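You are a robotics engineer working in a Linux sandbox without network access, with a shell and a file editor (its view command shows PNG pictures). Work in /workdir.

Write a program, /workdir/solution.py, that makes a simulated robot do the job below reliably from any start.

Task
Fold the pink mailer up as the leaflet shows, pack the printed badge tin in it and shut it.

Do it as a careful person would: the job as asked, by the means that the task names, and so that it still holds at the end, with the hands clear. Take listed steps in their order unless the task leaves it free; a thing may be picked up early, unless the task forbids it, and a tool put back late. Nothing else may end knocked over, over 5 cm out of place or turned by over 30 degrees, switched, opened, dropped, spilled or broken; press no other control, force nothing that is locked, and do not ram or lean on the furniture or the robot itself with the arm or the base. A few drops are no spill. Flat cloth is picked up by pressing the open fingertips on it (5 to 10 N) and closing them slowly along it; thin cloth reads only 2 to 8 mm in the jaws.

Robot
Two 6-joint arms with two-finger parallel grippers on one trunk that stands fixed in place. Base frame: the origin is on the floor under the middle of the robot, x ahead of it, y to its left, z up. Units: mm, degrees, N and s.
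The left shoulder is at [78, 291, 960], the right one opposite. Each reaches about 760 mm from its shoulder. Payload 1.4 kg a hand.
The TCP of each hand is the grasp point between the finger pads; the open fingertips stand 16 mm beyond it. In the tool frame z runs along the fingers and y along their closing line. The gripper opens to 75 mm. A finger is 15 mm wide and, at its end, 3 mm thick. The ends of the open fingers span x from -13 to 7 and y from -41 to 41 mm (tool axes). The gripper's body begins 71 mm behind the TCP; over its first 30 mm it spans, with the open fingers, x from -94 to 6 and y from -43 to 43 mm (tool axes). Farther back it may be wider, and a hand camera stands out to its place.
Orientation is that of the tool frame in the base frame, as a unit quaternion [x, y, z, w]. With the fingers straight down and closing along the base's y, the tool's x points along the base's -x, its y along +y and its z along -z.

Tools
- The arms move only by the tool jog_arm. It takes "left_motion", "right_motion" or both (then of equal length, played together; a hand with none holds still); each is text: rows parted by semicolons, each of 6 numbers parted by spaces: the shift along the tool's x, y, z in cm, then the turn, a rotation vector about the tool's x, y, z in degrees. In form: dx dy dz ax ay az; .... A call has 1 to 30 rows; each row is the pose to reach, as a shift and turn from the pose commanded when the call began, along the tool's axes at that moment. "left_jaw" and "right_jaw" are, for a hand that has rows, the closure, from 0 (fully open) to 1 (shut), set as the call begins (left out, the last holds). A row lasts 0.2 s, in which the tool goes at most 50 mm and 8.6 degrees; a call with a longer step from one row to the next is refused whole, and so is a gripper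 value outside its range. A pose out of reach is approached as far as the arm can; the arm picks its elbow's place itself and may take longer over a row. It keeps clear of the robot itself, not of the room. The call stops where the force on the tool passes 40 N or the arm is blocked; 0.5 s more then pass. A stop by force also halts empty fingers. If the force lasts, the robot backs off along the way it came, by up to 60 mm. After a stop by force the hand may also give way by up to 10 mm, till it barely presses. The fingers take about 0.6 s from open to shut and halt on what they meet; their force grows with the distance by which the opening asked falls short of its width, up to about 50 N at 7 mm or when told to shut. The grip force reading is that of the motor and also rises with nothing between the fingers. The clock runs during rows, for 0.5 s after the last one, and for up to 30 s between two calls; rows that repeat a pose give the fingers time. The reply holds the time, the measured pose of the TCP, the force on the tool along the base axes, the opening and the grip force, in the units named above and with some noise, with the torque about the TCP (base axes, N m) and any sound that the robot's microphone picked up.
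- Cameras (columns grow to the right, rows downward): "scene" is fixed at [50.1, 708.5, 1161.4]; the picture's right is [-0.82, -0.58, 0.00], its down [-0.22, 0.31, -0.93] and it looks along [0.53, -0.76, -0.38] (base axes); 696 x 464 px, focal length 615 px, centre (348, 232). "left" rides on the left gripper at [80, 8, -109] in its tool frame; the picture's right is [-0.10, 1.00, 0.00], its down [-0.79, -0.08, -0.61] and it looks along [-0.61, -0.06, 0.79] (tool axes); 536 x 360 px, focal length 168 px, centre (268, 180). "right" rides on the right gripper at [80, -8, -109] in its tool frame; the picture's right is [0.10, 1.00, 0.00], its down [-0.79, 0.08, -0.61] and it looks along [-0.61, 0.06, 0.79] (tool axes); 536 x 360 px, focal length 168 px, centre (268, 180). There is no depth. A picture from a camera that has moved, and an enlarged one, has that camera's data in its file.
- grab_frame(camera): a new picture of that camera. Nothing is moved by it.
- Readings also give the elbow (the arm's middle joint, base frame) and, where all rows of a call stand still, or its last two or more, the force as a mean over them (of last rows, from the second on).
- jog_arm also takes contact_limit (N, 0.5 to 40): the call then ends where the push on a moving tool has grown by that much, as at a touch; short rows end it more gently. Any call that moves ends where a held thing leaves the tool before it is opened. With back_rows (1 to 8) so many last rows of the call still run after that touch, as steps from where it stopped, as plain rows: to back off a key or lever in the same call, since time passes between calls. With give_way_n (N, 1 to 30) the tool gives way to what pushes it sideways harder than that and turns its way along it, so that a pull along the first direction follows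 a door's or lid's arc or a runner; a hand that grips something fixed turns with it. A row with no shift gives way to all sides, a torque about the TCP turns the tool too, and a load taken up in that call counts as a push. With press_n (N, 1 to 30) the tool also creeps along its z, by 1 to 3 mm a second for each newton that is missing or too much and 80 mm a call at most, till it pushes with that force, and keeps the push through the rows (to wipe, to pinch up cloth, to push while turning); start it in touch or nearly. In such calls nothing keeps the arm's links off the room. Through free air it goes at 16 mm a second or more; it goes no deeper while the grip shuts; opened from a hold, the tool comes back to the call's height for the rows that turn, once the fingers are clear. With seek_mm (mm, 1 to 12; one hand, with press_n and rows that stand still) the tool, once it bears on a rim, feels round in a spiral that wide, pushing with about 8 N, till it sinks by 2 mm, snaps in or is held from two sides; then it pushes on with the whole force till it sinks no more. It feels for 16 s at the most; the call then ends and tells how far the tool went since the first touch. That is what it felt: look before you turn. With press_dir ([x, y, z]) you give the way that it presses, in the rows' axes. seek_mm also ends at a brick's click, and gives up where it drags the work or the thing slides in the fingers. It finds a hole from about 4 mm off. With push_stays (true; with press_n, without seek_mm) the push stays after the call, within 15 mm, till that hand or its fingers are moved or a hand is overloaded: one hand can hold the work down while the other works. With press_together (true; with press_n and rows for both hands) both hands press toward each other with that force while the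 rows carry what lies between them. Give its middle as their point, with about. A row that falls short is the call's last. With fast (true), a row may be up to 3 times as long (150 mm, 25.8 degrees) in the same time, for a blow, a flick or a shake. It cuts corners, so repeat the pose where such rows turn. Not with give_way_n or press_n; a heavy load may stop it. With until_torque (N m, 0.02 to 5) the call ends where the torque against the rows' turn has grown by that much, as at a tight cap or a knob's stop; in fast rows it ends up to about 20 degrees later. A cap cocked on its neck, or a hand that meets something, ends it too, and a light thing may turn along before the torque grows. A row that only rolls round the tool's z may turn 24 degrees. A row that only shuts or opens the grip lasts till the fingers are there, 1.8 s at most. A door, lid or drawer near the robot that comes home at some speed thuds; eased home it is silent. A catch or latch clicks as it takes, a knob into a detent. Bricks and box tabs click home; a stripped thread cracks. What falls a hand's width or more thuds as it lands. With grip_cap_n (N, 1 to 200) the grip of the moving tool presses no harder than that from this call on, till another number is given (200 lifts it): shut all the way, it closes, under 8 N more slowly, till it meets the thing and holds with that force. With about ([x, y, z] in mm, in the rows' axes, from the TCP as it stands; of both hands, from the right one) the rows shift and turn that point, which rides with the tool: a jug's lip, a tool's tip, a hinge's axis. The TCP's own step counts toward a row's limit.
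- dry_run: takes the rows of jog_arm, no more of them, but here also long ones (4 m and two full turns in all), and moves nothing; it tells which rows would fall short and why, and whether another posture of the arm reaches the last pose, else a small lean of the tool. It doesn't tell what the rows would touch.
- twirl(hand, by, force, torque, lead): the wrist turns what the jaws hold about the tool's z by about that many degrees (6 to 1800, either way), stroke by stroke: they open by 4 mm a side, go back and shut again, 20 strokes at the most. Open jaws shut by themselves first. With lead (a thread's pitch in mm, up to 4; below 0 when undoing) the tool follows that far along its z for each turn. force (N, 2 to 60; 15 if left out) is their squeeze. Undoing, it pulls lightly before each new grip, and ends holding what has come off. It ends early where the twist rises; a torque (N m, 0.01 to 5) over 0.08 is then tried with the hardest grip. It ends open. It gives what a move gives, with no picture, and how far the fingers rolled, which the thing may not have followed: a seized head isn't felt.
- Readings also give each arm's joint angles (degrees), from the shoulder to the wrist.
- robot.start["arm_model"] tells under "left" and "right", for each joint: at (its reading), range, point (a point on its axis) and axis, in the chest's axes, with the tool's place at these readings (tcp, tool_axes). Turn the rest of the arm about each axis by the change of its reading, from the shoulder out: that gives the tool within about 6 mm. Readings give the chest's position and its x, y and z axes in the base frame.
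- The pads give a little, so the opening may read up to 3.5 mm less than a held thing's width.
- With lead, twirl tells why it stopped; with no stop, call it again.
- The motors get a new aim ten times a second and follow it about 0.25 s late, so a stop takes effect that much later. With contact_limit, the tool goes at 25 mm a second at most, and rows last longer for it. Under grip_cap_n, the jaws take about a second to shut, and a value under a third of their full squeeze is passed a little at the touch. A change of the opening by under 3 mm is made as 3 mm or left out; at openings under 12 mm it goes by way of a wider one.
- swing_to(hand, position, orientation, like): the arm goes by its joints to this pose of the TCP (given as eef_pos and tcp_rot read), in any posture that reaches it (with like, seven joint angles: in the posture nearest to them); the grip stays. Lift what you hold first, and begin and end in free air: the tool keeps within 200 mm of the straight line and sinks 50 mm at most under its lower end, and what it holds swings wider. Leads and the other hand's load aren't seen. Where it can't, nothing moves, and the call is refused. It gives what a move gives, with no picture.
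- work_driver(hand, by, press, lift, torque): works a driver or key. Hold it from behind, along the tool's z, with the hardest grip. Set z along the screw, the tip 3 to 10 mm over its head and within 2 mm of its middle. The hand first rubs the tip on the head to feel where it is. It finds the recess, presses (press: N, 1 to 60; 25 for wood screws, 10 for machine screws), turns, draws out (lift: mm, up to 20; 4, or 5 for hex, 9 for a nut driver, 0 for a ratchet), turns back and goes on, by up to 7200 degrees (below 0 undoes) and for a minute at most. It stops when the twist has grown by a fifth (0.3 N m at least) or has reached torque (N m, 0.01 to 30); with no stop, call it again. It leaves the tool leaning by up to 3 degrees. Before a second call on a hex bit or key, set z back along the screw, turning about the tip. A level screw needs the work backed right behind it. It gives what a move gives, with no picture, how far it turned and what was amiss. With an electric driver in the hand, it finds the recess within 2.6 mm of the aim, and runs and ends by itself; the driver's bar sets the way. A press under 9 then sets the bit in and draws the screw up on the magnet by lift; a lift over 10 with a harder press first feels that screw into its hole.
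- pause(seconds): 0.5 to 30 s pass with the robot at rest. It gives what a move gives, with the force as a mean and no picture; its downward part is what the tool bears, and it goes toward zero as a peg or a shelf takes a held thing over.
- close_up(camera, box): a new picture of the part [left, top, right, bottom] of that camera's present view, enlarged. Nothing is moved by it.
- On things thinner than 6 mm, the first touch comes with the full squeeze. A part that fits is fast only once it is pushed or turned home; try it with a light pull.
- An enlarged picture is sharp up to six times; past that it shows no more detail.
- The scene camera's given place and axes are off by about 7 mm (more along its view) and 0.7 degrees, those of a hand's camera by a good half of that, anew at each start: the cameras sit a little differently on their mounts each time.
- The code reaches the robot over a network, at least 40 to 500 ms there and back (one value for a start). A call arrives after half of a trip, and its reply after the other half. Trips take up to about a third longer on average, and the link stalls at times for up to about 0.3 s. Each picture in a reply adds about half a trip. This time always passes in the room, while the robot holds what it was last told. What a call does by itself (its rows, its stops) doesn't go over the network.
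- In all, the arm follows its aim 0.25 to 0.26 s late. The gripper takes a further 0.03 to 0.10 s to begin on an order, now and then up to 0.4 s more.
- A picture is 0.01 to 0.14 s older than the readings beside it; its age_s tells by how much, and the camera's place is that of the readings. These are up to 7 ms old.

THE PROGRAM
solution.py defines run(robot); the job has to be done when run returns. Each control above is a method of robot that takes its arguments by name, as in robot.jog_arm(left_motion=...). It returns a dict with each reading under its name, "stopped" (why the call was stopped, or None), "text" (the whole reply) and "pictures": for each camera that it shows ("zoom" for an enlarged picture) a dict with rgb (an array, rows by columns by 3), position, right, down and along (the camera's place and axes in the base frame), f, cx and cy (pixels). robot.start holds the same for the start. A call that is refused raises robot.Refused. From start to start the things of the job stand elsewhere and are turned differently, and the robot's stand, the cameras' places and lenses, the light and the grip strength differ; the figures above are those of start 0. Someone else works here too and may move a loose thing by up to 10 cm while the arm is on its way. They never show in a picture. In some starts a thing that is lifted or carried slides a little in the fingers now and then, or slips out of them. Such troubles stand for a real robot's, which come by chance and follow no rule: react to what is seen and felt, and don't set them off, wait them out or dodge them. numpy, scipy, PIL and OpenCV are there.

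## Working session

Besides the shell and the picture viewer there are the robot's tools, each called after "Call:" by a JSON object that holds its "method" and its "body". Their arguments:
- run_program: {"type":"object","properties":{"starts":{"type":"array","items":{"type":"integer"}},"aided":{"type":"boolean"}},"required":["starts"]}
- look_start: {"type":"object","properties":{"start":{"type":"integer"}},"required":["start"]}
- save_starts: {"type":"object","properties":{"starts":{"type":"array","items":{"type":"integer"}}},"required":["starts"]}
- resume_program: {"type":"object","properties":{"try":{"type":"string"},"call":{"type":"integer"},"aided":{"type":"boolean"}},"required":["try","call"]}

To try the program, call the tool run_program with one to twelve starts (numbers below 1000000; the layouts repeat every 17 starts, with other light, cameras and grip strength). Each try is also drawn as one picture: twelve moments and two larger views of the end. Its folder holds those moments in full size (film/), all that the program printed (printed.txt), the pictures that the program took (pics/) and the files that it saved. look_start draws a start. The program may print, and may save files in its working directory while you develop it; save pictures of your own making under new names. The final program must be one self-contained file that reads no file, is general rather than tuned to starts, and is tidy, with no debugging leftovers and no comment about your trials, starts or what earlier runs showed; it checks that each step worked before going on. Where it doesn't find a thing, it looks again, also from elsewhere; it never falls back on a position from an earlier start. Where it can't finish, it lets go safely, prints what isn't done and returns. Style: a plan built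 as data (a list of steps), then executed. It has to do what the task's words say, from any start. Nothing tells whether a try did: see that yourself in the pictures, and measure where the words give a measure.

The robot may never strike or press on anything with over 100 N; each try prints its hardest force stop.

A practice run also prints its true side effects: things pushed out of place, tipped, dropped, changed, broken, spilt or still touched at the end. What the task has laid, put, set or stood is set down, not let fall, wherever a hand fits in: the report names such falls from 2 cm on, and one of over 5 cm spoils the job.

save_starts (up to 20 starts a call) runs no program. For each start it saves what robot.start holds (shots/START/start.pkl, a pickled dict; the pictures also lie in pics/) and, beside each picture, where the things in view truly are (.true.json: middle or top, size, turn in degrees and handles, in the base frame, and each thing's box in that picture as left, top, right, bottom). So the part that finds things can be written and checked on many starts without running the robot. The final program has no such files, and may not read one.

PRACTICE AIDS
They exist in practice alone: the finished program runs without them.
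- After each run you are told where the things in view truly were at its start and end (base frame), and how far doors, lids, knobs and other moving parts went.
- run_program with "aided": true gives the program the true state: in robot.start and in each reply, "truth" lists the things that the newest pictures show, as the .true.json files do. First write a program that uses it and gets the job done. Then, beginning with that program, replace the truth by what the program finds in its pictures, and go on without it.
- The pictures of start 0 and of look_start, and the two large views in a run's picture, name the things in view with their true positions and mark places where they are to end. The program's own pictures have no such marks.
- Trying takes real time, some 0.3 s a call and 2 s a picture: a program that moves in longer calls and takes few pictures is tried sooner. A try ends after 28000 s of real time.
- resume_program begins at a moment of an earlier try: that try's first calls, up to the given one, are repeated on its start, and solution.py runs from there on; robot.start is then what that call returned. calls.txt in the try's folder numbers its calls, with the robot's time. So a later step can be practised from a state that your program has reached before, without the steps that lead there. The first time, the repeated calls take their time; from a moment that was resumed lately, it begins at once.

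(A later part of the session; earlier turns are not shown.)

```bash
cd /workdir && cat fin/h_lay.py fin/c_arm.py; cat dev/mk.py
```

```text
# ---------------------------------------------------------------- looking round and laying the work out

BENCHES = [(370, 70, -90), (370, 200, -90), (400, -60, -90), (420, 110, -90)]
SURVEY = [(200, -20, 200, 0, 5, 60), (150, -20, 180, 25, 20, 90), (130, 10, 150, 30, -10, 20),
          (150, 10, 150, 5, 25, 0), (170, -30, 120, 35, -8, 100), (210, 0, 120, -10, 12, 80)]
PIVOT = np.array([0, 47.0, 0])


def calibrate(job, bench):
    """Sights the flat blank from many sides, which tells the errors of both arms; gives the views."""
    shots, views = [], []
    job.anchor()
    for values in SURVEY:
        job.play({hand: Move(job.route(hand, on_table(bench) @ stance(hand, *values)), 0) for hand in HANDS}, 40)
        shots += [job.shoot(hand) for hand in HANDS]
        views += [job.view(shot) for shot in shots[-2:]]
    place = find_blank(views + [job.scene_view()])
    sightings = [seen for seen in map(sight_blank, shots, views, itertools.repeat(place)) if seen]
    if min(sum(seen.shot.hand == hand for seen in sightings) for hand in HANDS) < 3:
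        raise Setback("the flat mailer's outline is not clear")
    errors, places, misfit = fit_errors(job.rounds + [sightings], job.round_places + [place])
    if misfit > 2:
        raise Setback("the views of the mailer disagree")
    job.rounds, job.round_places, job.place = job.rounds + [sightings], places, places[-1]
    job.angles = dict.fromkeys(CREASES, 0.0)
    for hand, arm in job.arms.items():
        arm.errors = errors[hand]
        arm.aim = arm.tool
    for shot, view in zip(shots, views):
        view.camera = true_camera(shot, errors[shot.hand])
    return views


def survey(job):
    views = calibrate(job, BENCHES[job.attempt % len(BENCHES)])
    job.stand, job.tin = find_stand(views, job.place), find_tin(views, (420, 0), 450)
    if job.tin is None:
        raise Setback("the tin is not to be seen")
    job.front_edge = find_table_edge(views, 0, job.place[0] - 30, (-200, 400))
    job.right_edge = find_table_edge(views, 1, job.tin[1] - 55, (job.front_edge + 20, 700))
    choose_sites(job)


def recalibrate(job):
    calibrate(job, (370, np.clip(job.place[1], 0, 80), -90))


def off_stand(job, place):
    """A place of the flat blank, drawn toward the robot as far as the stand demands."""
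    room = -apply(inv(job.stand.frame) @ on_table(place), RIM)[:, 0].max()
    return np.asarray(place, float) - X * max(0, 3 - room) / job.stand.frame[0, 0]


def choose_flat_site(job):
    """Where the back wall is to be raised: the floor on the table, and room for both hands."""
    poses, x = Rehearsal(job, BACK_WALL_STEPS).poses[::2], max(345, job.front_edge + 78)

    def cost(site):
        return abs(site - (x, 40, -87)) @ (1 / 20, 1 / 20, 1 / 3)

    sites = [site if job.stand.clearance(apply(on_table(site), RIM)).min() > 20 else off_stand(job, site)
             for site in np.mgrid[x - 60:x + 1:20, -160:321:20, -99:-62:4].reshape(3, -1).T]
    best = (-math.inf, None)
    for site in sorted(sites, key=cost):
        if 8 - cost(site) < best[0]:
            break
        ease = min(8, *(job.ease(hand, on_table(site) @ tool) for hand, tool in poses))
        best = max(best, (ease - cost(site), site), key=lambda option: option[0])
    return best[1]


def choose_sites(job):
    """Where the blank is to be turned square, where its back wall is to be raised, and where the box is to be built."""
    job.flat_site = x, y, yaw = choose_flat_site(job)
    job.turning_site = off_stand(job, (x, max(y, 40), yaw))
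    job.box_site = np.array([max(400, job.front_edge + 115), 40, -90])


def drag_course(job):
    """Places of the flat blank on its way to lying square, clear of the stand: first as it shifts, then as it turns."""
    first, last = (np.r_[apply(on_table(place), PIVOT)[:2], place[2]] for place in (job.place, job.turning_site))
    middle = np.r_[last[:2], first[2]]
    return [[off_stand(job, place - turn(Z, place[2]) @ PIVOT)
             for place in np.linspace(a, b, int(norm((b - a) / (15, 15, 5))) + 2)[1:]]
            for a, b in ((first, middle), (middle, last))]


def drag(job, spots, course, force=8):
    """Presses a fingertip of one hand or both on spots of the card and takes it over the table through these places."""
    paths = {}
    for hand, spot in spots.items():
        tips = [apply(on_table(place), spot + (BOARD + 3) * Z) for place in [job.place, *course]]
        rots = [turn(Z, -90) @ attitude(hand, tilt, lean, 90) for tilt in (28, 42) for lean in (0, -10, 10, 20)]
        rot = max(rots, key=lambda rot: min(12, *(job.ease(hand, at_tip(rot, tip)) for tip in tips)))
        paths[hand] = [at_tip(rot, tip) for tip in tips]
    job.play({hand: Move(job.route(hand, shifted(path[0], 0, 0, 40), EARLY), 0) for hand, path in paths.items()}, 40)
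    job.play({hand: Move(path[:1] * 3, push=[NO_PUSH, -force * Z]) for hand, path in paths.items()}, 12)
    job.play({hand: Move(path[1:], push=force * (0.45 * unit(np.diff(path, axis=0)[:, :3, 3]) - Z))
              for hand, path in paths.items()}, 10)
    job.place = course[-1]
    job.play({hand: Move([path[-1], path[-1], shifted(path[-1], 0, 0, 40)], push=[-force * Z, NO_PUSH])
              for hand, path in paths.items()}, 14)


def turning_spot(hand, yaw):
    """A spot well on the card, as far to a hand's side of the pivot as can be when the blank is turned so."""
    spots = [PIVOT + radius * turn(Z, -yaw) @ Y * SIDE[hand] for radius in range(130, 60, -5)]
    patch = np.mgrid[-10:11:2, -10:11:2, 0:1].reshape(3, -1).T
    return next(spot for spot in spots if (panel_at(spot + patch) >= 0).all())


def lay_out(job):
    shift, swing = drag_course(job)
    if norm(shift[-1] - job.place) > 45:
        drag(job, {"left" if job.place[1] + shift[-1][1] > 0 else "right": 0.75 * PIVOT}, shift)
    else:
        swing = swing[:math.ceil(len(swing) / math.ceil(len(swing) / 13))]
        drag(job, {hand: turning_spot(hand, (job.place[2] + swing[-1][2]) / 2) for hand in HANDS}, shift + swing)
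    job.look()


def slide_past_stand(job):
    way_round = [off_stand(job, job.flat_site)] * int(job.place[1] - job.flat_site[1] > 40)
    drag(job, {hand: turning_spot(hand, -90) for hand in HANDS}, way_round + [job.flat_site])
    job.look()


def slide_forward(job):
    drag(job, {hand: (OUT[hand] * 132, -25, 0) for hand in HANDS}, np.linspace(job.place, job.box_site, 8)[1:])
    job.look()


def close_to(place, site):
    return (abs(place - site) < (12, 22, 5)).all()


def lies_at(site):
    return lambda job: close_to(job.place, getattr(job, site))


# ---------------------------------------------------------------- the tin

def tin_room(job):
    """Gives, for a place of the tin, how far it is from all that the mailer and the hands will pass over."""
    lane = np.mgrid[0:251:10, -120:71:10, 0:1].reshape(3, -1).T
    places = sum(drag_course(job), [off_stand(job, job.flat_site), job.flat_site])
    busy = np.vstack([apply(on_table(place), RIM[RIM_OUTERMOST]) for place in places]
                     + [apply(on_table(job.box_site), lane)])
    return lambda tin: (abs(apply(inv(on_table(tin)), busy)[:, :2]) - TIN[:2] / 2).max(1).min()


def tin_grip(job, leans, *places):
    """The easiest grip on the tin, in its own frame, for taking it between places, with its ease."""
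    grips = [at_tip(turn(Z, half) @ attitude("right", tilt, lean, 90), (0, 0, 9))
             for half, tilt, lean in itertools.product((0, 180), (-10, 5, 20, 35), leans)]
    eases = [min(job.ease("right", shifted(on_table(place) @ grip, 0, 0, z)) for place in places for z in (0, 60))
             for grip in grips]
    return max(zip(eases, grips), key=lambda option: min(option[0], 10) + option[0] / 50 - 30 * abs(option[1][2, 1]))


def seek_tin(job):
    views = []
    for y in (0, -120, 120):
        point = (np.clip(job.tin[0] - 60, 340, 430), np.clip(job.tin[1] + y, -380, -150), TABLE + 150)
        job.play({"right": Move(job.route("right", at_tip(turn(Z, y / 4) @ HAND_DOWN, point)), FULL_GAP)}, 40)
        views.append(job.view(job.shoot("right")))
        tin = find_tin(views, job.tin[:2], 140 * len(views))
        if tin is not None:
            job.tin = tin
            return
    raise Setback("the tin is not to be seen")


def take_tin(job, place, leans):
    """Grips the tin so that it can be set down at a place, either way round; gives the tool's pose there."""
    for _ in range(4):
        goals = sorted((np.add(place, half * Z) for half in (0, 180)), key=lambda goal: -cos(goal[2] - job.tin[2]))
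        options = [(*tin_grip(job, leans, job.tin, goal), goal) for goal in goals]
        ease, grip, goal = max(options, key=lambda option: min(option[0], 10))
        if ease < 1:
            raise Setback("the tin is out of reach")
        tool = inv(job.frame) @ on_table(job.tin) @ grip
        job.travel("right", shifted(tool, 0, 0, 60), FULL_GAP)
        seen = find_tin([job.view(job.shoot("right"))], job.tin[:2], 130)
        if seen is None:
            seek_tin(job)
            continue
        off, job.tin = seen - job.tin, seen
        if norm(off[:2]) < 5 and abs(sin(off[2])) < 0.09:
            job.move("right", tool, mm=12)
            job.move("right", gap=TIN[1] - 5)
            check_tin_held(job)
            job.arms["right"].gripping = True
            return inv(job.frame) @ on_table(goal) @ grip
    raise Setback("the tin doesn't stay where it is seen")


def check_tin_held(job):
    if not -3 < job.arms["right"].gap - TIN[1] < 4:
        raise Setback("the tin is not in the fingers")


def carry_tin(job, *path):
    """Takes the gripped tin along a path and sets it down at its end."""
    arm = job.arms["right"]
    grip = inv(arm.aim) @ on_table(job.tin)
    try:
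        for tool in path:
            job.play({"right": Move(job.route("right", job.frame @ tool))})
            check_tin_held(job)
    finally:
        tin = arm.tool @ grip
        job.tin = np.r_[tin[:2, 3], math.degrees(math.atan2(tin[1, 0], tin[0, 0]))]
    job.move("right", push=-3 * Z)
    job.move("right", gap=TIN[1] + 9, push=NO_PUSH)
    job.lift("right", 80)


def park_tin(job):
    room = tin_room(job)

    def merit(place):
        corners = apply(on_table(place), TIN_RIM[:, :3])
        return min(room(place), job.stand.clearance(corners).min() - 15, corners[:, 1].min() - job.right_edge,
                   corners[:, 0].min() - job.front_edge, 30) - norm(np.subtract(place[:2], (470, -250))) / 20

    if job.attempt:
        seek_tin(job)
    if room(job.tin) < 15:
        x, y, _ = max(itertools.product(range(330, 551, 15), range(-380, -179, 15), [90]), key=merit)
        goal = take_tin(job, (x, y, 90), (0, -12, 12))
        carry_tin(job, shifted(job.here("right"), 0, 0, 14), shifted(goal, 0, 0, 14), goal)
        seek_tin(job)
    if room(job.tin) < 5:
        raise Setback("the tin is still in the way")


# ---------------------------------------------------------------- moving the arms

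STIFFNESS = np.array([80, 80, 80, 10, 10, 10.0])
PLAY, DROP = np.array([0.17, 0, 0, 0, 0.05, 0.04]), np.array([0, 0, 0, 0.11, 0.07, 0])
# An arm's errors: its joints' offsets, their sag under the hand's weight, the shoulder's shift, the camera's mount.
OFFSET, SAG, SHIFT, MOUNT = slice(0, 6), slice(6, 12), slice(12, 15), slice(15, 21)
ERRORS = np.r_[np.zeros(7), 0.11, 0.1, 0.33, 0.29, np.zeros(10)]
ERRORS_SPREAD = np.r_[[0.5, 0.7, 0.7, 2, 2, 2], [0.01, 0.05, 0.05, 0.15, 0.15, 0.01],
                      [7, 5, 1.5], [3, 3, 6, 0.4, 0.4, 0.4]]
Move = namedtuple("Move", "path gap push", defaults=(None, None, None))
Shot = namedtuple("Shot", "hand q way mount picture")


class Setback(Exception):
    """A step did not go as it should."""


def weight_levers(hand, q):
    return jacobian(hand, q, (-40, 0, -115)) @ -Z / 100


def bend(hand, q, way, errors):
    """By how much the joints truly differ from their readings, having last turned the given ways."""
    levers = weight_levers(hand, q)
    return errors[OFFSET] + errors[SAG] * levers + DROP * np.tanh(30 * levers) - PLAY * way


def true_tool(hand, q, way, errors):
    return shifted(arm_points(hand, q + bend(hand, q, way, errors))[-1], *errors[SHIFT])


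def true_camera(shot, errors):
    return true_tool(shot.hand, shot.q, shot.way, errors) @ shot.mount @ from_six(errors[MOUNT])


class Arm:
    """One arm: where it is truly meant to be and how it pushes, and the orders that bring that about."""

    def __init__(self, hand, reply):
        self.hand, self.errors, self.way, self.gripping = hand, ERRORS, np.zeros(6), False
        self.take(reply)
        self.settle()

    def take(self, reply):
        rot = Rotation.from_quat(reply[self.hand + "_tcp_rot"]).as_matrix()
        self.reading = pose(rot, reply[self.hand + "_eef_pos"])
        self.q = joints(self.hand, self.reading)[0]
        self.gap, self.angles = reply[self.hand + "_finger_gap"], list(reply[self.hand + "_joint angles"])

    def settle(self):
        self.ordered, self.aim, self.push = self.reading, self.tool, np.zeros(3)

    @property
    def tool(self):
        return true_tool(self.hand, self.q, self.way, self.errors)

    def solve(self, tool):
        return joints(self.hand, shifted(tool, *-self.errors[SHIFT]))

    def order(self, tool, push):
        """The pose to ask for so that the soft, rubbing joints bring the tool here and push so hard."""
        q = self.solve(tool)[0]
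        self.way = np.clip(self.way + (q - self.solve(self.aim)[0]) / 0.08, -1, 1)
        friction = np.r_[0.26, 0.22 * abs(weight_levers(self.hand, q)[1:3]), 0.45, 0.45, 0.42]
        load = np.degrees(jacobian(self.hand, q) @ push / 1000 / STIFFNESS)
        asked = q - bend(self.hand, q, self.way, self.errors) + friction * self.way + load
        self.ordered = arm_points(self.hand, np.clip(asked, *(JOINT_RANGE + (1, -1)).T))[-1]
        self.aim, self.push = tool, push
        return self.ordered


def camera_of(picture):
    axes = Rotation.from_matrix(np.column_stack([picture[key] for key in ("right", "down", "along")]))
    return pose(axes.as_matrix(), picture["position"])


def row_text(shift):
    six = to_six(shift)
    return " ".join(f"{value:.4f}" for value in (*six[:3] / 10, *six[3:]))


def padded(items, count):
    return list(items) + [items[-1]] * (count - len(items))


class Rig:
    """The robot, moved by true poses in the base frame."""

    def __init__(self, robot):
        self.robot, self.clicks = robot, 0
        self.arms = {hand: Arm(hand, robot.start) for hand in HANDS}

    def take(self, reply):
        """Notes a reply's readings and sounds; gives why the call was cut short, if it was."""
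        lines = reply["text"].splitlines()
        self.clicks += sum(line.count("click") for line in lines if line.startswith("heard"))
        for arm in self.arms.values():
            arm.take(reply)
        return reply["stopped"] or "".join(line for line in lines if "out of reach" in line)

    def play(self, moves, mm=20, **options):
        """Takes one hand or both along paths, by at most so many millimetres a row, with a push for each pose."""
        count = max(3 if move.path is None else len(move.path) for move in moves.values())
        courses = {}
        for hand, (path, _, push) in moves.items():
            arm = self.arms[hand]
            pushes = np.reshape(arm.push if push is None else push, (-1, 3))
            courses[hand] = ([arm.aim] + padded(path or [arm.aim], count), [arm.push] + padded(pushes, count))
        rows = []
        for i in range(count):
            parts = int(max(max(*apart(*path[i:i + 2]) / (mm, 6.5), norm(push[i + 1] - push[i]) / 2.5)
                            for path, push in courses.values())) + 1
            rows += [{hand: (between(*path[i:i + 2], t), push[i] + (push[i + 1] - push[i]) * t)
                      for hand, (path, push) in courses.items()} for t in np.arange(1, parts + 1) / parts]
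        orders = [{hand: self.arms[hand].ordered for hand in moves}]
        orders += [{hand: self.arms[hand].order(*row[hand]) for hand in moves} for row in rows]
        for hand, move in moves.items():
            if move.gap is not None:
                options[hand + "_jaw"], self.arms[hand].gripping = float(1 - move.gap / FULL_GAP), False
        self.send(orders, **options)

    def send(self, orders, patience=3, **options):
        """Asks for poses one after the other, from the first, which is the one last asked for."""
        rows = orders[:1]
        for last, order in zip(orders, orders[1:]):
            parts = int(max(max(apart(last[hand], order[hand]) / (48, 8.4)) for hand in order)) + 1
            rows += [{hand: between(last[hand], order[hand], (k + 1) / parts) for hand in order} for k in range(parts)]
        while len(rows) > 1:
            motions = {hand + "_motion": ";".join(row_text(inv(start) @ row[hand]) for row in rows[1:31])
                       for hand, start in rows[0].items()}
            trouble = self.take(self.robot.jog_arm(**motions, **options))
            # The robot also takes card that merely gives way between the fingers for a thing that has left them.
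            lost = re.search(r"row (\d+) \((left|right) hand\): the held thing left", trouble)
            if lost and patience and not self.arms[lost[2]].gripping:
                return self.send(self.remaining(rows, int(lost[1]), lost[2]), patience - 1, **options)
            if trouble:
                self.anchor()
                raise Setback(trouble)
            rows = rows[30:]

    def remaining(self, rows, number, halted):
        """What is left of rows that were cut short in one of them, where one hand was ordered to its reading."""
        number, arm = np.clip(number, 1, len(rows) - 1), self.arms[halted]
        start = {hand: between(rows[number - 1][hand], rows[number][hand], 0.75) for hand in rows[0]}
        return [{**start, halted: arm.reading}] + [{halted: arm.ordered, **row} for row in padded(rows[number:], 3)]

    def anchor(self):
        """Orders both hands to where they are, so that they stop pushing and later rows count from a known pose."""
        for hand, arm in self.arms.items():
            arm.settle()
            with contextlib.suppress(self.robot.Refused):
                self.take(self.robot.swing_to(hand=hand, position=arm.ordered[:3, 3].tolist(), like=arm.angles,
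                                              orientation=Rotation.from_matrix(arm.ordered[:3, :3]).as_quat().tolist()))

    def shoot(self, hand):
        arm, picture = self.arms[hand], self.robot.grab_frame(camera=hand)["pictures"][hand]
        return Shot(hand, arm.q, arm.way, inv(arm.reading) @ camera_of(picture), picture)

    def balls(self):
        return np.vstack([arm_balls(hand, arm.tool, arm.gap) for hand, arm in self.arms.items()])

    def view(self, shot):
        return View(shot.picture, true_camera(shot, self.arms[shot.hand].errors), self.balls())

    def scene_view(self):
        picture = self.robot.grab_frame(camera="scene")["pictures"]["scene"]
        return View(picture, camera_of(picture), self.balls())


#!/usr/bin/env python3
"""mk.py [last=N] [snap=a,b] [trace=a,b] [res=RUN:CALL] [extra=file] | final"""
import sys,glob,pickle,py_compile,os
os.chdir('/workdir'); A=dict((a.split('=')+[''])[:2] for a in sys.argv[1:])
s=''.join(open(f).read() for f in sorted(glob.glob('fin/[a-z]_*.py'))).replace(', mm=19','')
if 'final' not in A:
    res=None
    if 'res' in A: r,c=A['res'].split(':'); res=pickle.load(open(glob.glob(f'runs/{r}/states.pkl')[0],'rb'))[int(c)]
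    s+=f"\nLAST={A.get('last',99)}\nSNAP=[{A.get('snap','')}]\nTRACE=SNAP+[{A.get('trace','')}]\nRESUME={res!r}\n"+open('dev/wrap.py').read()+(open(A['extra']).read() if 'extra' in A else '')
open('solution.py','w').write(s); py_compile.compile('solution.py',doraise=True)
```

```bash
cd /workdir && python3 dev/mk.py && timeout 550 python3 dev/mock.py 2 2>&1 | tail -5; python3 dev/mk.py final; awk 'length>120' solution.py | wc -l; wc solution.py; head -30 solution.py; grep -n "open(\|pickle\|truth" solution.py; cp solution.py tmp/final_067.py
```

```text
[array([0., 0.]), array([0., 0.])]
mock ok t=1275 calls=607
0
 1902 11443 89786 solution.py
"""Folds the pink mailer up from its flat blank, packs the badge tin in it and shuts it."""
import contextlib
import itertools
import math
import re
from collections import namedtuple

import cv2
import numpy as np
from scipy.optimize import least_squares, minimize
from scipy.spatial.transform import Rotation

# ---------------------------------------------------------------- poses (mm, degrees)

X, Y, Z = np.eye(3)
inv, norm, ramp = np.linalg.inv, np.linalg.norm, np.interp
TABLE = 740.0


def sin(degrees):
    return math.sin(math.radians(degrees))


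def cos(degrees):
    return math.cos(math.radians(degrees))


def unit(v):
    return np.asarray(v, float) / np.maximum(norm(v, axis=-1, keepdims=True), 1e-9)
```

Call:
{"method": "run_program", "body": {"starts": [51,52,54,56,58,59,60,63,65,66,67,55]}}

```text
start 51: the program ran to its end; ended at 1352 s after 528 calls; force stops 0; side effects: none; picture: runs/067_start51/film.png
truly, at the start (base frame, mm): pink mailer middle [453.0, 84.0, 741.0], turned -43.0 degrees; printed badge tin middle [498.0, -179.0, 752.0], turned 51.0 degrees; pink mailer inside top [455.0, 87.0, 743.0], turned -43.0 degrees; pink mailer left front ear middle [313.0, 102.0, 741.0], turned to -0.0 degrees (shut 90.0, open 0.0); pink mailer left outer wall middle [365.0, 166.0, 741.0], turned to -0.0 degrees (shut 90.0, open 0.0); pink mailer left wall top middle [343.0, 186.0, 741.0], turned to 0.0 degrees (shut 90.0, open 0.0); pink mailer left inner wall middle [321.0, 206.0, 741.0], turned to 0.0 degrees (shut 90.0, open 0.0); pink mailer right front ear middle [481.0, -54.0, 741.0], turned to -0.0 degrees (shut 90.0, open 0.0); pink mailer front wall middle [396.0, 23.0, 741.0], turned to 0.0 degrees (shut 90.0, open 0.0); pink mailer left back ear middle [424.0, 222.0, 741.0], turned to 0.0 degrees (shut 90.0, open 0.0); pink mailer back wall middle [509.0, 145.0, 741.0], turned to -0.0 degrees (shut 90.0, open 0.0); pink mailer right outer wall middle [541.0, 2.0, 741.0], turned to -0.0 degrees (shut 90.0, open 0.0); pink mailer right wall top middle [563.0, -18.0, 741.0], turned to 0.0 degrees (shut 90.0, open 0.0); pink mailer right inner wall middle [584.0, -38.0, 741.0], turned to 0.0 degrees (shut 90.0, open 0.0); pink mailer left lid wing middle [491.0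, 274.0, 741.0], turned to 0.0 degrees (shut 90.0, open 0.0); pink mailer lid middle [564.0, 205.0, 741.0], turned to -0.0 degrees (shut 90.0, open 0.0)
truly, at the end (base frame, mm): pink mailer middle [379.0, -36.0, 741.0], turned -95.0 degrees; printed badge tin middle [381.0, -35.0, 755.0], turned 85.0 degrees; pink mailer inside top [383.0, -36.0, 743.0], turned -95.0 degrees; pink mailer left wall top middle [387.0, 54.0, 795.0], turned to 89.9 degrees (shut 90.0, open 0.0); pink mailer left inner wall middle [387.0, 50.0, 768.0], turned to 89.3 degrees (shut 90.0, open 0.0); pink mailer left outer wall middle [387.0, 57.0, 768.0], turned to 89.5 degrees (shut 90.0, open 0.0); pink mailer left lid wing middle [425.0, 41.0, 851.0], turned to 93.6 degrees (shut 90.0, open 0.0); pink mailer front wall middle [323.0, -31.0, 768.0], turned to 90.0 degrees (shut 90.0, open 0.0); pink mailer right lid wing middle [428.0, -142.0, 851.0], turned to 1.1 degrees (shut 90.0, open 0.0); pink mailer tuck flap middle [441.0, -41.0, 927.0], turned to -4.3 degrees (shut 90.0, open 0.0); pink mailer lid middle [437.0, -41.0, 849.0], turned to -1.2 degrees (shut 90.0, open 0.0); pink mailer right wall top middle [371.0, -126.0, 795.0], turned to 89.9 degrees (shut 90.0, open 0.0); pink mailer back wall middle [436.0, -41.0, 768.0], turned to 89.6 degrees (shut 90.0, open 0.0); pink mailer right inner wall middle [372.0, -122.0, 769.0], turned to 89.3 degrees (shut 90.0, open 0.0); pink mailer right outer wall middle [371.0, -129.0, 768.0], turned to 89.5 degrees (shut 90.0, open 0.0)
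truly, parts that move: pink mailer left front ear turns from 90 (shut) to 0 (open) degrees: -0 at the start, -55.3 to 171.8 on the way, 89.5 at the end; pink mailer left outer wall turns from 90 (shut) to 0 (open) degrees: -0 at the start, -9.8 to 90.5 on the way, 89.5 at the end; pink mailer left wall top turns from 90 (shut) to 0 (open) degrees: 0 at the start, 0 to 98.7 on the way, 89.9 at the end; pink mailer left inner wall turns from 90 (shut) to 0 (open) degrees: 0 at the start, 0 to 108.3 on the way, 89.3 at the end; pink mailer right front ear turns from 90 (shut) to 0 (open) degrees: -0 at the start, -55.2 to 172 on the way, 89.5 at the end; pink mailer front wall turns from 90 (shut) to 0 (open) degrees: 0 at the start, 0 to 154.2 on the way, 90 at the end; pink mailer left back ear turns from 90 (shut) to 0 (open) degrees: 0 at the start, -29.9 to 172 on the way, 89.5 at the end; pink mailer back wall turns from 90 (shut) to 0 (open) degrees: -0 at the start, -0 to 148.3 on the way, 89.6 at the end
Stopped: it doesn't stay as it should. Not done: bend the right wing; crease the right wing; bend the tuck flap; crease the tuck flap; bring the box between the hands; crease the lid; tuck the flap in; press the lid home; take the hands away.

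start 52: the program ran to its end; ended at 1446 s after 611 calls; force stops 0; side effects: none; picture: runs/067_start52/film.png
truly, at the start (base frame, mm): pink mailer middle [372.0, 339.0, 741.0], turned -60.0 degrees; printed badge tin middle [361.0, -11.0, 752.0], turned -26.0 degrees; pink mailer inside top [375.0, 341.0, 743.0], turned -60.0 degrees; pink mailer left front ear middle [243.0, 397.0, 741.0], turned to -0.0 degrees (shut 90.0, open 0.0); pink mailer right front ear middle [359.0, 199.0, 741.0], turned to -0.0 degrees (shut 90.0, open 0.0); pink mailer left outer wall middle [311.0, 443.0, 741.0], turned to -0.0 degrees (shut 90.0, open 0.0); pink mailer left wall top middle [296.0, 469.0, 741.0], turned to 0.0 degrees (shut 90.0, open 0.0); pink mailer left inner wall middle [282.0, 494.0, 741.0], turned to 0.0 degrees (shut 90.0, open 0.0); pink mailer front wall middle [300.0, 298.0, 741.0], turned to 0.0 degrees (shut 90.0, open 0.0); pink mailer left back ear middle [385.0, 479.0, 741.0], turned to 0.0 degrees (shut 90.0, open 0.0); pink mailer right inner wall middle [462.0, 184.0, 741.0], turned to 0.0 degrees (shut 90.0, open 0.0); pink mailer right wall top middle [447.0, 210.0, 741.0], turned to 0.0 degrees (shut 90.0, open 0.0); pink mailer back wall middle [444.0, 381.0, 741.0], turned to -0.0 degrees (shut 90.0, open 0.0); pink mailer right outer wall middle [432.0, 236.0, 741.0], turned to -0.0 degrees (shut 90.0, open 0.0); pink mailer left lid wing middle [464.0, 510.0, 741.0], turned to 0.0 degrees (shut 90.0, open 0.0); pink mailer lid middle [514.0, 422.0, 741.0], turned to -0.0 degrees (shut 90.0, open 0.0)
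truly, at the end (base frame, mm): pink mailer middle [394.0, 10.0, 741.0], turned -94.0 degrees; pink mailer right wall top middle [388.0, -80.0, 795.0], turned to 89.0 degrees (shut 90.0, open 0.0); pink mailer left wall top middle [400.0, 100.0, 795.0], turned to 90.3 degrees (shut 90.0, open 0.0); pink mailer right outer wall middle [388.0, -84.0, 768.0], turned to 89.5 degrees (shut 90.0, open 0.0); pink mailer left outer wall middle [400.0, 103.0, 768.0], turned to 89.5 degrees (shut 90.0, open 0.0); pink mailer right lid wing middle [389.0, -73.0, 773.0], turned to 88.8 degrees (shut 90.0, open 0.0); pink mailer right inner wall middle [389.0, -77.0, 769.0], turned to 90.2 degrees (shut 90.0, open 0.0); pink mailer left inner wall middle [400.0, 96.0, 768.0], turned to 88.9 degrees (shut 90.0, open 0.0); pink mailer lid middle [395.0, 10.0, 792.0], turned to 91.3 degrees (shut 90.0, open 0.0); pink mailer front wall middle [338.0, 13.0, 768.0], turned to 89.4 degrees (shut 90.0, open 0.0); mailer leaflet middle [720.0, 181.0, 873.0], turned -94.0 degrees
truly, parts that move: pink mailer left front ear turns from 90 (shut) to 0 (open) degrees: -0 at the start, -35.6 to 172 on the way, 89.5 at the end; pink mailer right front ear turns from 90 (shut) to 0 (open) degrees: -0 at the start, -34.6 to 172 on the way, 89.5 at the end; pink mailer left outer wall turns from 90 (shut) to 0 (open) degrees: -0 at the start, -0 to 90.5 on the way, 89.5 at the end; pink mailer left wall top turns from 90 (shut) to 0 (open) degrees: 0 at the start, 0 to 99 on the way, 90.3 at the end; pink mailer left inner wall turns from 90 (shut) to 0 (open) degrees: 0 at the start, 0 to 104.7 on the way, 88.9 at the end; pink mailer front wall turns from 90 (shut) to 0 (open) degrees: 0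 at the start, 0 to 148.7 on the way, 89.4 at the end; pink mailer left back ear turns from 90 (shut) to 0 (open) degrees: 0 at the start, -29.4 to 172 on the way, 89.5 at the end; pink mailer right inner wall turns from 90 (shut) to 0 (open) degrees: 0 at the start, 0 to 112.3 on the way, 90.2 at the end
The mailer is folded, packed and shut.

start 54: the program ran to its end; ended at 705 s after 328 calls; force stops 0; side effects: none; picture: runs/067_start54/film.png
truly, at the start (base frame, mm): pink mailer middle [467.0, 47.0, 741.0], turned 45.0 degrees; printed badge tin middle [502.0, -166.0, 752.0], turned 76.0 degrees; pink mailer inside top [464.0, 49.0, 743.0], turned 45.0 degrees; pink mailer left lid wing middle [278.0, 93.0, 741.0], turned to 0.0 degrees (shut 90.0, open 0.0); pink mailer lid middle [351.0, 163.0, 741.0], turned to -0.0 degrees (shut 90.0, open 0.0); pink mailer back wall middle [408.0, 106.0, 741.0], turned to -0.0 degrees (shut 90.0, open 0.0); pink mailer left back ear middle [328.0, 24.0, 741.0], turned to 0.0 degrees (shut 90.0, open 0.0); pink mailer tuck flap middle [296.0, 218.0, 741.0], turned to -0.0 degrees (shut 90.0, open 0.0); pink mailer right lid wing middle [422.0, 235.0, 741.0], turned to 0.0 degrees (shut 90.0, open 0.0); pink mailer left outer wall middle [382.0, -38.0, 741.0], turned to -0.0 degrees (shut 90.0, open 0.0); pink mailer left wall top middle [360.0, -59.0, 741.0], turned to 0.0 degrees (shut 90.0, open 0.0); pink mailer right back ear middle [491.0, 185.0, 741.0], turned to 0.0 degrees (shut 90.0, open 0.0); pink mailer left inner wall middle [340.0, -80.0, 741.0], turned to 0.0 degrees (shut 90.0, open 0.0); pink mailer right outer wall middle [552.0, 131.0, 741.0], turned to -0.0 degrees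 (shut 90.0, open 0.0); pink mailer left front ear middle [443.0, -92.0, 741.0], turned to -0.0 degrees (shut 90.0, open 0.0); pink mailer front wall middle [525.0, -12.0, 741.0], turned to 0.0 degrees (shut 90.0, open 0.0)
truly, at the end (base frame, mm): pink mailer middle [406.0, 39.0, 741.0], turned -87.0 degrees; printed badge tin middle [459.0, -295.0, 752.0], turned 89.0 degrees; pink mailer inside top [410.0, 40.0, 743.0], turned -87.0 degrees; pink mailer right lid wing middle [479.0, -58.0, 850.0], turned to 0.1 degrees (shut 90.0, open 0.0); pink mailer right front ear middle [349.0, -78.0, 766.0], turned to 0.8 degrees (shut 90.0, open 0.0); pink mailer right outer wall middle [412.0, -80.0, 742.0], turned to 0.0 degrees (shut 90.0, open 0.0); pink mailer right back ear middle [477.0, -71.0, 766.0], turned to -13.2 degrees (shut 90.0, open 0.0); pink mailer right wall top middle [414.0, -110.0, 742.0], turned to 0.6 degrees (shut 90.0, open 0.0); pink mailer lid middle [473.0, 43.0, 849.0], turned to 0.8 degrees (shut 90.0, open 0.0); pink mailer back wall middle [465.0, 43.0, 768.0], turned to 83.7 degrees (shut 90.0, open 0.0); pink mailer front wall middle [342.0, 36.0, 767.0], turned to 75.0 degrees (shut 90.0, open 0.0); pink mailer right inner wall middle [415.0, -139.0, 742.0], turned to 0.2 degrees (shut 90.0, open 0.0); pink mailer left lid wing middle [467.0, 144.0, 850.0], turned to 1.3 degrees (shut 90.0, open 0.0); pink mailer tuck flap middle [481.0, 43.0, 926.0], turned to 0.0 degrees (shut 90.0, open 0.0); pink mailer left inner wall middle [396.0, 218.0, 743.0], turned to 1.1 degrees (shut 90.0, open 0.0); pink mailer left wall top middle [398.0, 189.0, 742.0], turned to 1.0 degrees (shut 90.0, open 0.0)
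truly, parts that move: pink mailer left lid wing turns from 90 (shut) to 0 (open) degrees: 0 at the start, 0 to 6.1 on the way, 1.3 at the end; pink mailer lid turns from 90 (shut) to 0 (open) degrees: -0 at the start, -0 to 7.6 on the way, 0.8 at the end; pink mailer back wall turns from 90 (shut) to 0 (open) degrees: -0 at the start, -0 to 147.9 on the way, 83.7 at the end; pink mailer left back ear turns from 90 (shut) to 0 (open) degrees: 0 at the start, -27.9 to 48.3 on the way, -5.4 at the end; pink mailer tuck flap turns from 90 (shut) to 0 (open) degrees: -0 at the start, -0 to 0.1 on the way, 0 at the end; pink mailer right lid wing turns from 90 (shut) to 0 (open) degrees: 0 at the start, 0 to 0.1 on the way, 0.1 at the end; pink mailer left outer wall turns from 90 (shut) to 0 (open) degrees: -0 at the start, -0 to -0 on the way, 0 at the end; pink mailer left wall top turns from 90 (shut) to 0 (open) degrees: 0 at the start, 0 to 1.4 on the way, 1 at the end
Stopped: it doesn't stay as it should. Not done: crease the front wall; fold the left front ear in; fold the left back ear in; fold the right front ear in; fold the right back ear in; square the walls; lift the left side flap; lift the right side flap; roll the right side over the ears and lock it; roll the left side over the ears and lock it; pack the tin; bring the left wing within reach; bend the left wing; crease the left wing; bring the right wing within reach; bend the right wing; crease the right wing; bend the tuck flap; crease the tuck flap; bring the box between the hands; crease the lid; tuck the flap in; press the lid home; take the hands away.

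start 56: the program ran to its end; ended at 1423 s after 576 calls; force stops 0; side effects: none; picture: runs/067_start56/film.png
truly, at the start (base frame, mm): pink mailer middle [353.0, 272.0, 741.0], turned -94.0 degrees; printed badge tin middle [410.0, -36.0, 752.0], turned -76.0 degrees; pink mailer inside top [357.0, 272.0, 743.0], turned -94.0 degrees; pink mailer front wall middle [270.0, 278.0, 741.0], turned to 0.0 degrees (shut 90.0, open 0.0); pink mailer left front ear middle [280.0, 393.0, 741.0], turned to -0.0 degrees (shut 90.0, open 0.0); pink mailer left outer wall middle [362.0, 392.0, 741.0], turned to -0.0 degrees (shut 90.0, open 0.0); pink mailer right front ear middle [263.0, 164.0, 741.0], turned to -0.0 degrees (shut 90.0, open 0.0); pink mailer left wall top middle [364.0, 422.0, 741.0], turned to 0.0 degrees (shut 90.0, open 0.0); pink mailer left inner wall middle [366.0, 451.0, 741.0], turned to 0.0 degrees (shut 90.0, open 0.0); pink mailer right outer wall middle [344.0, 153.0, 741.0], turned to -0.0 degrees (shut 90.0, open 0.0); pink mailer back wall middle [436.0, 266.0, 741.0], turned to -0.0 degrees (shut 90.0, open 0.0); pink mailer left back ear middle [443.0, 381.0, 741.0], turned to 0.0 degrees (shut 90.0, open 0.0); pink mailer right wall top middle [342.0, 123.0, 741.0], turned to 0.0 degrees (shut 90.0, open 0.0); pink mailer right inner wall middle [340.0, 94.0, 741.0], turned to 0.0 degrees (shut 90.0, open 0.0); pink mailer right back ear middle [426.0, 152.0, 741.0], turned to 0.0 degrees (shut 90.0, open 0.0); pink mailer lid middle [517.0, 260.0, 741.0], turned to -0.0 degrees (shut 90.0, open 0.0)
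truly, at the end (base frame, mm): pink mailer middle [385.0, 0.0, 741.0], turned -94.0 degrees; pink mailer right wall top middle [378.0, -90.0, 795.0], turned to 89.8 degrees (shut 90.0, open 0.0); pink mailer left wall top middle [392.0, 90.0, 795.0], turned to 90.1 degrees (shut 90.0, open 0.0); pink mailer right outer wall middle [378.0, -93.0, 768.0], turned to 89.5 degrees (shut 90.0, open 0.0); pink mailer left outer wall middle [392.0, 94.0, 768.0], turned to 89.5 degrees (shut 90.0, open 0.0); pink mailer right lid wing middle [379.0, -82.0, 773.0], turned to 88.8 degrees (shut 90.0, open 0.0); pink mailer right inner wall middle [378.0, -86.0, 769.0], turned to 89.5 degrees (shut 90.0, open 0.0); pink mailer left inner wall middle [391.0, 87.0, 768.0], turned to 89.1 degrees (shut 90.0, open 0.0); pink mailer lid middle [386.0, 0.0, 792.0], turned to 91.5 degrees (shut 90.0, open 0.0); pink mailer front wall middle [328.0, 5.0, 768.0], turned to 89.4 degrees (shut 90.0, open 0.0); mailer leaflet middle [738.0, 255.0, 873.0], turned -97.0 degrees
truly, parts that move: pink mailer front wall turns from 90 (shut) to 0 (open) degrees: 0 at the start, 0 to 148 on the way, 89.4 at the end; pink mailer left front ear turns from 90 (shut) to 0 (open) degrees: -0 at the start, -33.4 to 172 on the way, 89.5 at the end; pink mailer left outer wall turns from 90 (shut) to 0 (open) degrees: -0 at the start, -0 to 90.5 on the way, 89.5 at the end; pink mailer right front ear turns from 90 (shut) to 0 (open) degrees: -0 at the start, -32.2 to 172 on the way, 89.5 at the end; pink mailer left wall top turns from 90 (shut) to 0 (open) degrees: 0 at the start, 0 to 98.8 on the way, 90.1 at the end; pink mailer left inner wall turns from 90 (shut) to 0 (open) degrees: 0 at the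 start, 0 to 106.1 on the way, 89.1 at the end; pink mailer right outer wall turns from 90 (shut) to 0 (open) degrees: -0 at the start, -0 to 90.5 on the way, 89.5 at the end; pink mailer back wall turns from 90 (shut) to 0 (open) degrees: -0 at the start, -0 to 148 on the way, 90.9 at the end
The mailer is folded, packed and shut.

start 58: the program ran to its end; ended at 1381 s after 576 calls; force stops 0; side effects: none; picture: runs/067_start58/film.png
truly, at the start (base frame, mm): pink mailer middle [414.0, 132.0, 741.0], turned -99.0 degrees; printed badge tin middle [447.0, -219.0, 752.0], turned 117.0 degrees; pink mailer inside top [418.0, 131.0, 743.0], turned -99.0 degrees; pink mailer left front ear middle [350.0, 257.0, 741.0], turned to -0.0 degrees (shut 90.0, open 0.0); pink mailer front wall middle [332.0, 144.0, 741.0], turned to 0.0 degrees (shut 90.0, open 0.0); pink mailer left outer wall middle [432.0, 250.0, 741.0], turned to -0.0 degrees (shut 90.0, open 0.0); pink mailer left wall top middle [437.0, 280.0, 741.0], turned to 0.0 degrees (shut 90.0, open 0.0); pink mailer left inner wall middle [441.0, 309.0, 741.0], turned to 0.0 degrees (shut 90.0, open 0.0); pink mailer left back ear middle [512.0, 233.0, 741.0], turned to 0.0 degrees (shut 90.0, open 0.0); pink mailer back wall middle [496.0, 119.0, 741.0], turned to -0.0 degrees (shut 90.0, open 0.0); pink mailer right front ear middle [316.0, 31.0, 741.0], turned to -0.0 degrees (shut 90.0, open 0.0); pink mailer right outer wall middle [396.0, 13.0, 741.0], turned to -0.0 degrees (shut 90.0, open 0.0); pink mailer right wall top middle [391.0, -16.0, 741.0], turned to 0.0 degrees (shut 90.0, open 0.0); pink mailer right back ear middle [477.0, 6.0, 741.0], turned to 0.0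 degrees (shut 90.0, open 0.0); pink mailer left lid wing middle [593.0, 207.0, 741.0], turned to 0.0 degrees (shut 90.0, open 0.0); pink mailer lid middle [576.0, 107.0, 741.0], turned to -0.0 degrees (shut 90.0, open 0.0)
truly, at the end (base frame, mm): pink mailer middle [398.0, -10.0, 741.0], turned -94.0 degrees; pink mailer right wall top middle [391.0, -100.0, 795.0], turned to 90.1 degrees (shut 90.0, open 0.0); pink mailer left wall top middle [405.0, 80.0, 795.0], turned to 90.2 degrees (shut 90.0, open 0.0); pink mailer right outer wall middle [391.0, -103.0, 768.0], turned to 89.5 degrees (shut 90.0, open 0.0); pink mailer left outer wall middle [405.0, 84.0, 768.0], turned to 89.5 degrees (shut 90.0, open 0.0); pink mailer right lid wing middle [392.0, -91.0, 773.0], turned to 91.1 degrees (shut 90.0, open 0.0); pink mailer right inner wall middle [391.0, -96.0, 768.0], turned to 89.2 degrees (shut 90.0, open 0.0); pink mailer left inner wall middle [404.0, 77.0, 768.0], turned to 89.0 degrees (shut 90.0, open 0.0); pink mailer lid middle [398.0, -10.0, 792.0], turned to 91.3 degrees (shut 90.0, open 0.0); pink mailer front wall middle [341.0, -5.0, 768.0], turned to 89.3 degrees (shut 90.0, open 0.0); pink mailer tuck flap middle [344.0, -6.0, 767.0], turned to 88.2 degrees (shut 90.0, open 0.0)
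truly, parts that move: pink mailer left front ear turns from 90 (shut) to 0 (open) degrees: -0 at the start, -30 to 172 on the way, 89.5 at the end; pink mailer front wall turns from 90 (shut) to 0 (open) degrees: 0 at the start, 0 to 147.2 on the way, 89.3 at the end; pink mailer left outer wall turns from 90 (shut) to 0 (open) degrees: -0 at the start, -0 to 90.5 on the way, 89.5 at the end; pink mailer left wall top turns from 90 (shut) to 0 (open) degrees: 0 at the start, 0 to 98.4 on the way, 90.2 at the end; pink mailer left inner wall turns from 90 (shut) to 0 (open) degrees: 0 at the start, 0 to 105.9 on the way, 89 at the end; pink mailer left back ear turns from 90 (shut) to 0 (open) degrees: 0 at the start, -27.9 to 169.2 on the way, 89.5 at the end; pink mailer back wall turns from 90 (shut) to 0 (open) degrees: -0 at the start, -0 to 147.5 on the way, 91.1 at the end; pink mailer right front ear turns from 90 (shut) to 0 (open) degrees: -0 at the start, -28.6 to 172 on the way, 89.5 at the end
The mailer is folded, packed and shut.

start 59: the program ran to its end; ended at 1462 s after 608 calls; force stops 0; side effects: none; picture: runs/067_start59/film.png
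truly, at the start (base frame, mm): pink mailer middle [373.0, 115.0, 741.0], turned -54.0 degrees; printed badge tin middle [403.0, -208.0, 752.0], turned 65.0 degrees; pink mailer inside top [376.0, 118.0, 743.0], turned -54.0 degrees; pink mailer left front ear middle [239.0, 159.0, 741.0], turned to -0.0 degrees (shut 90.0, open 0.0); pink mailer left outer wall middle [302.0, 212.0, 741.0], turned to -0.0 degrees (shut 90.0, open 0.0); pink mailer front wall middle [306.0, 66.0, 741.0], turned to 0.0 degrees (shut 90.0, open 0.0); pink mailer left wall top middle [284.0, 236.0, 741.0], turned to 0.0 degrees (shut 90.0, open 0.0); pink mailer left inner wall middle [267.0, 260.0, 741.0], turned to 0.0 degrees (shut 90.0, open 0.0); pink mailer left back ear middle [371.0, 256.0, 741.0], turned to 0.0 degrees (shut 90.0, open 0.0); pink mailer back wall middle [440.0, 164.0, 741.0], turned to -0.0 degrees (shut 90.0, open 0.0); pink mailer right front ear middle [375.0, -25.0, 741.0], turned to -0.0 degrees (shut 90.0, open 0.0); pink mailer right outer wall middle [444.0, 18.0, 741.0], turned to -0.0 degrees (shut 90.0, open 0.0); pink mailer left lid wing middle [447.0, 295.0, 741.0], turned to 0.0 degrees (shut 90.0, open 0.0); pink mailer lid middle [506.0, 213.0, 741.0], turned to -0.0 degrees (shut 90.0, open 0.0); pink mailer right back ear middle [507.0, 71.0, 741.0], turned to 0.0 degrees (shut 90.0, open 0.0); pink mailer right wall top middle [462.0, -6.0, 741.0], turned to 0.0 degrees (shut 90.0, open 0.0)
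truly, at the end (base frame, mm): pink mailer right wall top middle [371.0, -89.0, 795.0], turned to 89.9 degrees (shut 90.0, open 0.0); pink mailer left wall top middle [387.0, 91.0, 795.0], turned to 89.9 degrees (shut 90.0, open 0.0); pink mailer right outer wall middle [371.0, -92.0, 768.0], turned to 89.5 degrees (shut 90.0, open 0.0); pink mailer left outer wall middle [387.0, 94.0, 768.0], turned to 89.5 degrees (shut 90.0, open 0.0); pink mailer right lid wing middle [372.0, -80.0, 773.0], turned to 90.4 degrees (shut 90.0, open 0.0); pink mailer left inner wall middle [386.0, 87.0, 768.0], turned to 89.3 degrees (shut 90.0, open 0.0); pink mailer lid middle [380.0, 1.0, 792.0], turned to 91.5 degrees (shut 90.0, open 0.0); pink mailer front wall middle [322.0, 6.0, 768.0], turned to 89.4 degrees (shut 90.0, open 0.0); mailer leaflet middle [727.0, 187.0, 873.0], turned -84.0 degrees
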